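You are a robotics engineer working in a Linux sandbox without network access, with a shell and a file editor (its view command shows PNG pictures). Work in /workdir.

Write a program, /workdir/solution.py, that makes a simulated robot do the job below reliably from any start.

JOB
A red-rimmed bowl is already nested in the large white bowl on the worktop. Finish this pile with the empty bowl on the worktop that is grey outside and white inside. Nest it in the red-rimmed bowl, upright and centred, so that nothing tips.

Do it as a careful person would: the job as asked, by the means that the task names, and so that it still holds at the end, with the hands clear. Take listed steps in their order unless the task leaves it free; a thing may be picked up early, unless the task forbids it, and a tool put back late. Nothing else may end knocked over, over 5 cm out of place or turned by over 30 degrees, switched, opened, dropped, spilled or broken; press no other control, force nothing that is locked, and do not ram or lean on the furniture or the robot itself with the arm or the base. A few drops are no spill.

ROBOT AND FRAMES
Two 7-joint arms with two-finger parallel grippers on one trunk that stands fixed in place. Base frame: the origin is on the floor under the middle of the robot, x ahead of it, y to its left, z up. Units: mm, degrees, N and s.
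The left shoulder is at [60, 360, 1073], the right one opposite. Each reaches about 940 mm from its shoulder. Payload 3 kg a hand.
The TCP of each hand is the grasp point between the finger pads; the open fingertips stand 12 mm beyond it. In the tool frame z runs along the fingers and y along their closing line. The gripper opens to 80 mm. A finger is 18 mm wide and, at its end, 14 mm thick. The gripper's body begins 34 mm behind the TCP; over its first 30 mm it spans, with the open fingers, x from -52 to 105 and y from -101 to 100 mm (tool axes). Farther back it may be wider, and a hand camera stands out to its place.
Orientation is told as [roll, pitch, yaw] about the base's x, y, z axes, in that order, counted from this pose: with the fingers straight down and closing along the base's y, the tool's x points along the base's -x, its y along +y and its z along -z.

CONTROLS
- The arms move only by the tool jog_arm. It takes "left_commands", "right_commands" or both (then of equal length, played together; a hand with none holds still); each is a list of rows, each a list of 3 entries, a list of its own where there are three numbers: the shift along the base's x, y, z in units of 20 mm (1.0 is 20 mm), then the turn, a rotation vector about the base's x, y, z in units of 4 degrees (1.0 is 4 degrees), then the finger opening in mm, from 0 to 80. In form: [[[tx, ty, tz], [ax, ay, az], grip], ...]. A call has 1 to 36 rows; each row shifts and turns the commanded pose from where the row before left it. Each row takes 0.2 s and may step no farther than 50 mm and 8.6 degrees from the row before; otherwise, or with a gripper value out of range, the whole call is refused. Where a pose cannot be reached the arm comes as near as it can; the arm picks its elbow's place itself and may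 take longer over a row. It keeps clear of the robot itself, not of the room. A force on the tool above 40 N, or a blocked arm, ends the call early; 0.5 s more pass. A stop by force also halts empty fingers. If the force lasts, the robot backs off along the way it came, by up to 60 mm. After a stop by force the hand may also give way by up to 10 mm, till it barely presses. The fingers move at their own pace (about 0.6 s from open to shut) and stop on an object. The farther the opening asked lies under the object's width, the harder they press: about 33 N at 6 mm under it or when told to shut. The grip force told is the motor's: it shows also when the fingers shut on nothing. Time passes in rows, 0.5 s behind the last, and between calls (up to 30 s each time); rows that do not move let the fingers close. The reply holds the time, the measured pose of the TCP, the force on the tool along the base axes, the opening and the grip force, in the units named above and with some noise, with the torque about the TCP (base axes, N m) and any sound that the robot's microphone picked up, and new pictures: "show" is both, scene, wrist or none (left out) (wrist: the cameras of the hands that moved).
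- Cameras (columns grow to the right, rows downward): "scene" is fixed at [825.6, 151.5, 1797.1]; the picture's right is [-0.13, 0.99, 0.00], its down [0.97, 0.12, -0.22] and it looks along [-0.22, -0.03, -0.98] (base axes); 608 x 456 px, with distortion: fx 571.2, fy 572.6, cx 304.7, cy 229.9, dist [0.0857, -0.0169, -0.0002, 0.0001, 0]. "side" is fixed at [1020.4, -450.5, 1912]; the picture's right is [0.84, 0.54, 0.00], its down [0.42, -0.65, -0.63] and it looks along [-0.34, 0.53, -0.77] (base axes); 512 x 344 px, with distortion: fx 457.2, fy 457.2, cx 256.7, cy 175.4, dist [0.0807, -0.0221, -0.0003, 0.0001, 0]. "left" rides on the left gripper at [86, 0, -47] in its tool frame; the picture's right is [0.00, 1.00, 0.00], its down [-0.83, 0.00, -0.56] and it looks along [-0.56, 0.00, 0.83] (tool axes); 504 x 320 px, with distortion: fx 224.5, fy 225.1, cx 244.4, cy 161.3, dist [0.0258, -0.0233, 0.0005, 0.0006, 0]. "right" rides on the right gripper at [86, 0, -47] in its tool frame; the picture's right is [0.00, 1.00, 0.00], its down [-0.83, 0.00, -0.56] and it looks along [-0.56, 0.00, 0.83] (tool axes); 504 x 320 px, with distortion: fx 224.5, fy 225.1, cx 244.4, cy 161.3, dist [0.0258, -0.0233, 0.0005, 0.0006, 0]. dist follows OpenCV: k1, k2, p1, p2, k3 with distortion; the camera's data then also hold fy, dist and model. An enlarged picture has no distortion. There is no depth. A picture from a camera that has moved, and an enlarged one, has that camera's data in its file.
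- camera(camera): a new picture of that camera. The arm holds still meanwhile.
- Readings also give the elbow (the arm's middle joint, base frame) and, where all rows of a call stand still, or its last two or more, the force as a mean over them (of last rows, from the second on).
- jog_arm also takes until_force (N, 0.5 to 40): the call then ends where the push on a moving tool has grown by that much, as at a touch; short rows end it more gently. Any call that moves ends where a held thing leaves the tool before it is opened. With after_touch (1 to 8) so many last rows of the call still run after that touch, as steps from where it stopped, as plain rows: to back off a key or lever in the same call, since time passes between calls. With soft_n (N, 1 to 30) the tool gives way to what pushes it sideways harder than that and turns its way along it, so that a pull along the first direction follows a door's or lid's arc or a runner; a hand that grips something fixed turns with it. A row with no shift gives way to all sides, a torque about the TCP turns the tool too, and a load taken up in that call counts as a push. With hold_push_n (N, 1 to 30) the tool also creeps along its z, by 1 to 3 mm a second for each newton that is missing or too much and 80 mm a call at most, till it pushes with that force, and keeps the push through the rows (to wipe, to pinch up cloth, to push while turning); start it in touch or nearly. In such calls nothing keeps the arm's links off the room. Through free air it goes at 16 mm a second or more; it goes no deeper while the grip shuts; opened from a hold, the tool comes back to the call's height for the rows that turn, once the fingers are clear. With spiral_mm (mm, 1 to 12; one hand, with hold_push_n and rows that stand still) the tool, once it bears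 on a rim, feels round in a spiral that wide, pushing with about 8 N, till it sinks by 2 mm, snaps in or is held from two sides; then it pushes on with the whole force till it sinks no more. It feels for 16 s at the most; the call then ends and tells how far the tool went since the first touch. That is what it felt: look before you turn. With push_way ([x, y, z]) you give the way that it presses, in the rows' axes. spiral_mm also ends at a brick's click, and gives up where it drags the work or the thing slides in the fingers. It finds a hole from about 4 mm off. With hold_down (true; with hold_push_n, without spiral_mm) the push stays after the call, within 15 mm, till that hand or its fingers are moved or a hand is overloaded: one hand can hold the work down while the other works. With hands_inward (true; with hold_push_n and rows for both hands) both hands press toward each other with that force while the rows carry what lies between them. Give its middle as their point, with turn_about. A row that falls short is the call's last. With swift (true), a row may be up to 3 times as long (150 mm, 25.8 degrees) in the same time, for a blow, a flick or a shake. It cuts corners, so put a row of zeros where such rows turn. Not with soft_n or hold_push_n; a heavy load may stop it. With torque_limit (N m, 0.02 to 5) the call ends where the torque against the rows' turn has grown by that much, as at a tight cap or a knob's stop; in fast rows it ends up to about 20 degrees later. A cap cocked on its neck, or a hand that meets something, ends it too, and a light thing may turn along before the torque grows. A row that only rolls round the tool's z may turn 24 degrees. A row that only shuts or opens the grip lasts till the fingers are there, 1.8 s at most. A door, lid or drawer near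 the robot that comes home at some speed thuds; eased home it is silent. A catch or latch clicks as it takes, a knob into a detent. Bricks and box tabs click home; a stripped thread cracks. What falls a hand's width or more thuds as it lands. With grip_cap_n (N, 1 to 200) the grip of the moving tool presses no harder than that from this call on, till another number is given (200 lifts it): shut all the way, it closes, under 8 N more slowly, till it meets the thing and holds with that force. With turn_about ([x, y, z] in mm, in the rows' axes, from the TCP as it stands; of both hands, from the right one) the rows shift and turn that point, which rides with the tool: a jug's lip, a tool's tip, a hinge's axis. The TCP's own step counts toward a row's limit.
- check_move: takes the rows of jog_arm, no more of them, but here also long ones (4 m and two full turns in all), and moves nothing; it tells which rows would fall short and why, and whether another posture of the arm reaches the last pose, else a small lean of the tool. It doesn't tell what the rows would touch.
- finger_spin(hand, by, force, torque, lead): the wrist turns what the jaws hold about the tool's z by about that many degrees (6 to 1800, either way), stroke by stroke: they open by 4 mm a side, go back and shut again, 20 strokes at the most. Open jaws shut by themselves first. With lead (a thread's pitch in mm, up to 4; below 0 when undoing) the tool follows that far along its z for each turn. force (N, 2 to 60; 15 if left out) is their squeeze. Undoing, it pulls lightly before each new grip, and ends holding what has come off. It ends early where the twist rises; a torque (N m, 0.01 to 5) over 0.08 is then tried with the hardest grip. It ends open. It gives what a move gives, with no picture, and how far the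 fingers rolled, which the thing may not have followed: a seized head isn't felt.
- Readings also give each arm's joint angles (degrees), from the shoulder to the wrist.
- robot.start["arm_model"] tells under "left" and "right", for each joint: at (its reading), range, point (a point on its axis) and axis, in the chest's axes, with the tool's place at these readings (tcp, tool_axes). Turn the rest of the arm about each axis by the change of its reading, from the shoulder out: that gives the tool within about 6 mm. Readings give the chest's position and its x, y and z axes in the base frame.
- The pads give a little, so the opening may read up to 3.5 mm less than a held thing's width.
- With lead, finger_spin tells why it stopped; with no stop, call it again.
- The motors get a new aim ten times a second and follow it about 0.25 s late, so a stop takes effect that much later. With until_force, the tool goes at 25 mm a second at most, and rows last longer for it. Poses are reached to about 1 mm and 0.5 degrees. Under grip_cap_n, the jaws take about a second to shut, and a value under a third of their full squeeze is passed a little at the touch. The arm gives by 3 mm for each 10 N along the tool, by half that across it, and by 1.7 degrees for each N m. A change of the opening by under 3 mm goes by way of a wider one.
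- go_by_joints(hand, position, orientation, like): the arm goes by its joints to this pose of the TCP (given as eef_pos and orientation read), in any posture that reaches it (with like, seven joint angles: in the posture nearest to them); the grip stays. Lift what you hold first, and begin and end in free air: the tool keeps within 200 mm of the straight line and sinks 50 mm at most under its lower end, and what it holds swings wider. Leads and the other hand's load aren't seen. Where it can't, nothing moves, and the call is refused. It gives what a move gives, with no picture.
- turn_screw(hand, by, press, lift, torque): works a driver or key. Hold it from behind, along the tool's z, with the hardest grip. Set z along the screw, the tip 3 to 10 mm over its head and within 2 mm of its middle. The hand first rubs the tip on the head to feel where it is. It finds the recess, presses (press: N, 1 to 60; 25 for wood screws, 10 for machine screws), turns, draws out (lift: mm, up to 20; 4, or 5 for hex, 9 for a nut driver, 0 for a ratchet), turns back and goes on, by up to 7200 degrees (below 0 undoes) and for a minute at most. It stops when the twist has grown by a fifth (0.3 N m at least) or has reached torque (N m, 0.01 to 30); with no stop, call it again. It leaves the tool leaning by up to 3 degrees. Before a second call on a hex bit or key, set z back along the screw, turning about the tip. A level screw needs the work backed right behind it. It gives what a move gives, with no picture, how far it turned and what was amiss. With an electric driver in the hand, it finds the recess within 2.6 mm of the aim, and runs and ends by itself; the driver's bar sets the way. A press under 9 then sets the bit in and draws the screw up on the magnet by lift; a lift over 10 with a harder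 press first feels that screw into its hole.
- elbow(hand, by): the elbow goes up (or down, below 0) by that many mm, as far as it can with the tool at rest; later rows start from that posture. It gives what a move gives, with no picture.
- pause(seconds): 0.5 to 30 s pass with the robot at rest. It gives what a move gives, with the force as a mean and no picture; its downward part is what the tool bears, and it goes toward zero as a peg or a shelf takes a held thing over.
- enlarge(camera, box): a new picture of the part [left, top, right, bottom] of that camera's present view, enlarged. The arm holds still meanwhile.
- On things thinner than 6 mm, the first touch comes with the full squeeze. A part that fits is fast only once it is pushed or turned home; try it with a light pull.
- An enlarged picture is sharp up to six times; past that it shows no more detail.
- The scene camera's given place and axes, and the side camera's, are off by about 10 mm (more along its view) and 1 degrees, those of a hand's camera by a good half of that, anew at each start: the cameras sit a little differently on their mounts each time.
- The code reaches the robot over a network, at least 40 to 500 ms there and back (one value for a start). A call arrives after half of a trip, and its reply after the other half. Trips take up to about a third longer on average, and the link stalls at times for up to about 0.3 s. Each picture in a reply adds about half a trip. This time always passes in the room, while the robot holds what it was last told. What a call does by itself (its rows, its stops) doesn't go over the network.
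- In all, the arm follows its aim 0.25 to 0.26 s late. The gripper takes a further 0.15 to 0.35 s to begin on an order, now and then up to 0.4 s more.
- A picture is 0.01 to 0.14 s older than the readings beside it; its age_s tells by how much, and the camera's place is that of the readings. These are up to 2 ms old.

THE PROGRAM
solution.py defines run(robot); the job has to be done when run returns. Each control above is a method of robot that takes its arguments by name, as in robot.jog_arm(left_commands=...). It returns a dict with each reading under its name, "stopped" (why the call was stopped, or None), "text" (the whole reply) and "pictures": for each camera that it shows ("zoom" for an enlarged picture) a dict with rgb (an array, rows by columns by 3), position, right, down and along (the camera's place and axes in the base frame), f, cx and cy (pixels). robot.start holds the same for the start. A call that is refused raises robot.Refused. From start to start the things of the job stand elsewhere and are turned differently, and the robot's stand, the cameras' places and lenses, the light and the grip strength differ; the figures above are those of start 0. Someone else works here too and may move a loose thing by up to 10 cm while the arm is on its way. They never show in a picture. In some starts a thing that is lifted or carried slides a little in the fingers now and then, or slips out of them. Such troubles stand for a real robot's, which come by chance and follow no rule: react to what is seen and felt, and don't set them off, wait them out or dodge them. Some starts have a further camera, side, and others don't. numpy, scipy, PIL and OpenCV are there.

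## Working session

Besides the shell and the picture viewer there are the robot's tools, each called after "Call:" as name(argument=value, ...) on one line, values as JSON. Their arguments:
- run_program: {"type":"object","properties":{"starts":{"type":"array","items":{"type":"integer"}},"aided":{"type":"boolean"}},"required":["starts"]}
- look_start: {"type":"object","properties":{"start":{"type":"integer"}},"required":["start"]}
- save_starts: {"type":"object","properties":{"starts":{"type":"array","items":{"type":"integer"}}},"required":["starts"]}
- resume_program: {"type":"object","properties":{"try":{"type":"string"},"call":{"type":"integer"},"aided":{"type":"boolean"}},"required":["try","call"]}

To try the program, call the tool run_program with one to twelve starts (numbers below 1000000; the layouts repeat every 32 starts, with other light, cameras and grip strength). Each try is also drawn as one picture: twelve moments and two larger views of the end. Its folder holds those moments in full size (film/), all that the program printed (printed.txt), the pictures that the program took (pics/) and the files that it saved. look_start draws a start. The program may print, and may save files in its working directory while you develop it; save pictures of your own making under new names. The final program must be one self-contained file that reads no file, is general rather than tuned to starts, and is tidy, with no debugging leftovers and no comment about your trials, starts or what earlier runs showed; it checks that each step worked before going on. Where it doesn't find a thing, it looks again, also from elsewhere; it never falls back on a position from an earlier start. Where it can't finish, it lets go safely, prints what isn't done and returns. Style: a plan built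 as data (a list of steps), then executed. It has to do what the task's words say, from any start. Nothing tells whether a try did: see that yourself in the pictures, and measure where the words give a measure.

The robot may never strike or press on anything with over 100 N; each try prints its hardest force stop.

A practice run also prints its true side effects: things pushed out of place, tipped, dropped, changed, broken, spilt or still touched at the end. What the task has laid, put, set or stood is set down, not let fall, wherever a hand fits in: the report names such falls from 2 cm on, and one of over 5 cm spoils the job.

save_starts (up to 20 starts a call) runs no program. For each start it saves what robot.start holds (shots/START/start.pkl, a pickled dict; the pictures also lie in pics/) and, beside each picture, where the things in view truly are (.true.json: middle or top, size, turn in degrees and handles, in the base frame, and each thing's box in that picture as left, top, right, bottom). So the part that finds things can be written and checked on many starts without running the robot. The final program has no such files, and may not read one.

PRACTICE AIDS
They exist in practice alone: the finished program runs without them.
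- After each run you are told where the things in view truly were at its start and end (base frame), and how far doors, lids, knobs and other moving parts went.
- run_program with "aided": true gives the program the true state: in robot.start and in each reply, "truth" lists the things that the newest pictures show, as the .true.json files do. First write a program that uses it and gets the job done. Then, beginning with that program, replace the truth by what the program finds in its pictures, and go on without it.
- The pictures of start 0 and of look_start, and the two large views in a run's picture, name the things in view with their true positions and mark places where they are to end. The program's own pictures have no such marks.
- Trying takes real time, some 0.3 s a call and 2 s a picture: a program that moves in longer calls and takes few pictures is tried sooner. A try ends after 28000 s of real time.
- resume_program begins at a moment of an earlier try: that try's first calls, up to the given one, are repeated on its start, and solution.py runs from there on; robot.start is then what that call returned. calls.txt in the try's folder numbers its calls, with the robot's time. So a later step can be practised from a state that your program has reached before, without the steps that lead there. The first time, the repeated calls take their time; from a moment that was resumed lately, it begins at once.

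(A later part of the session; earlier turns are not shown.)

View /workdir/runs/027_start430008/film.png

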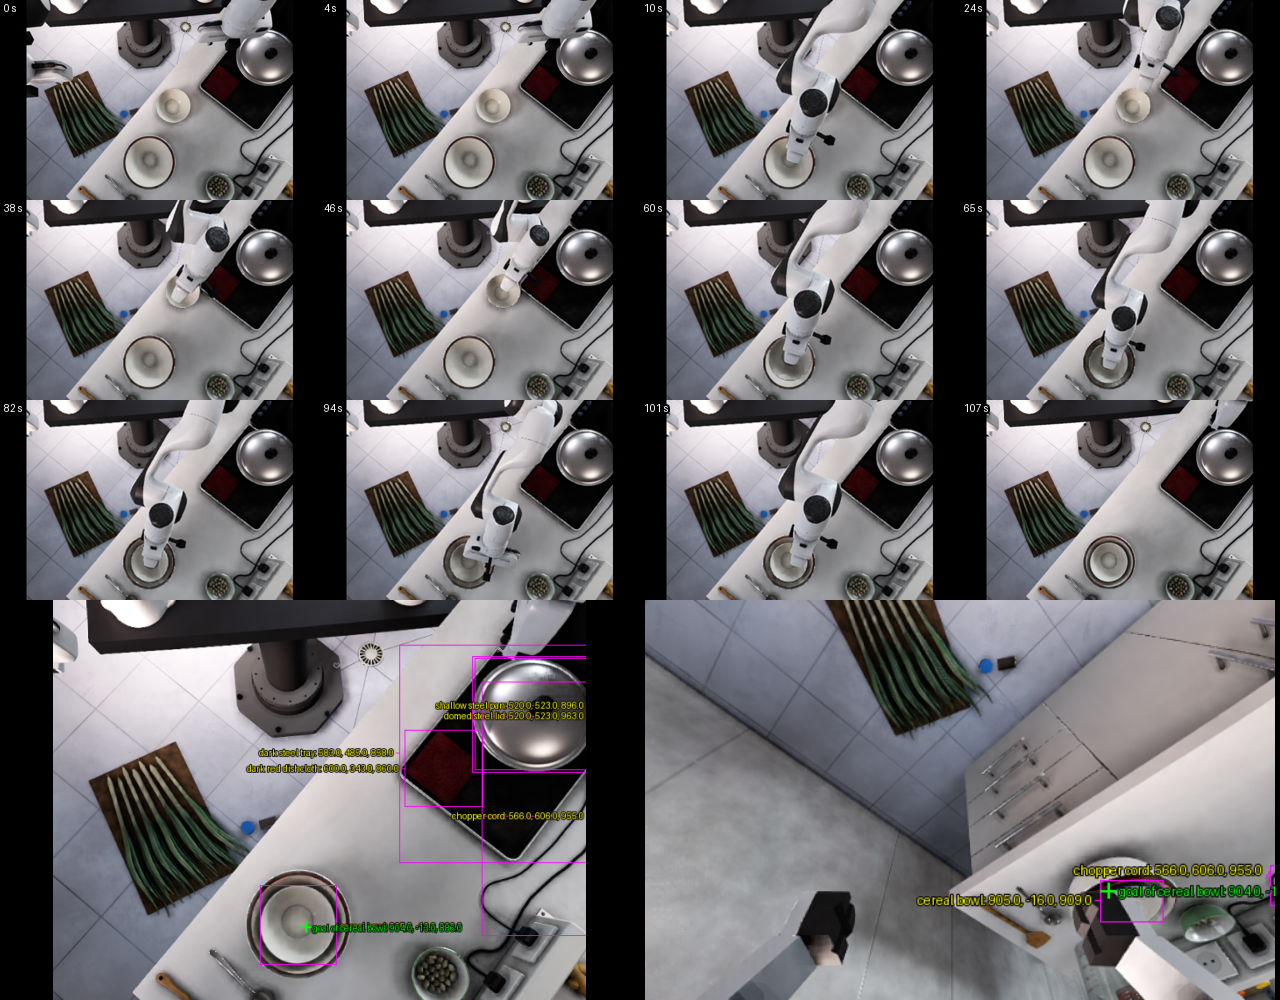

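View /workdir/dev/final24.png

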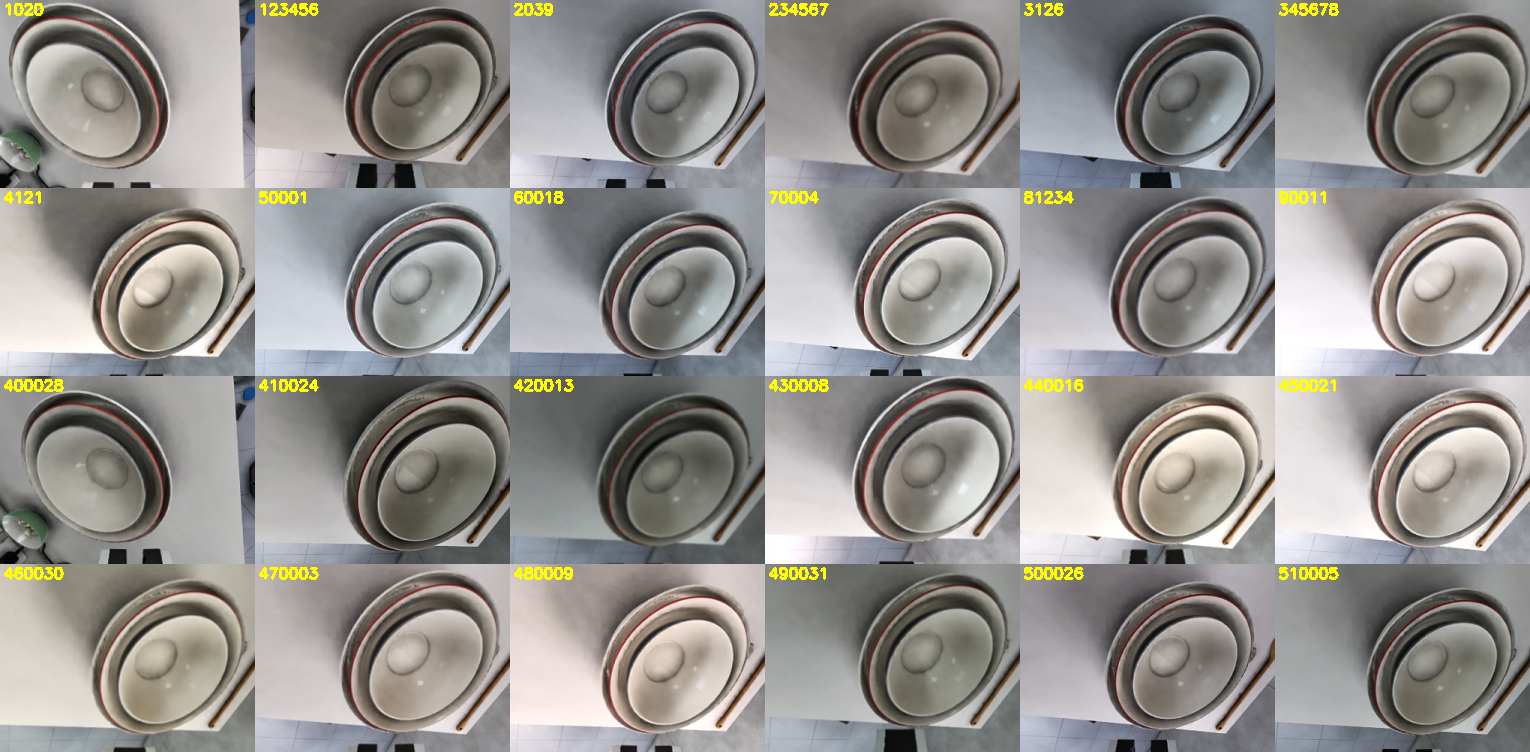

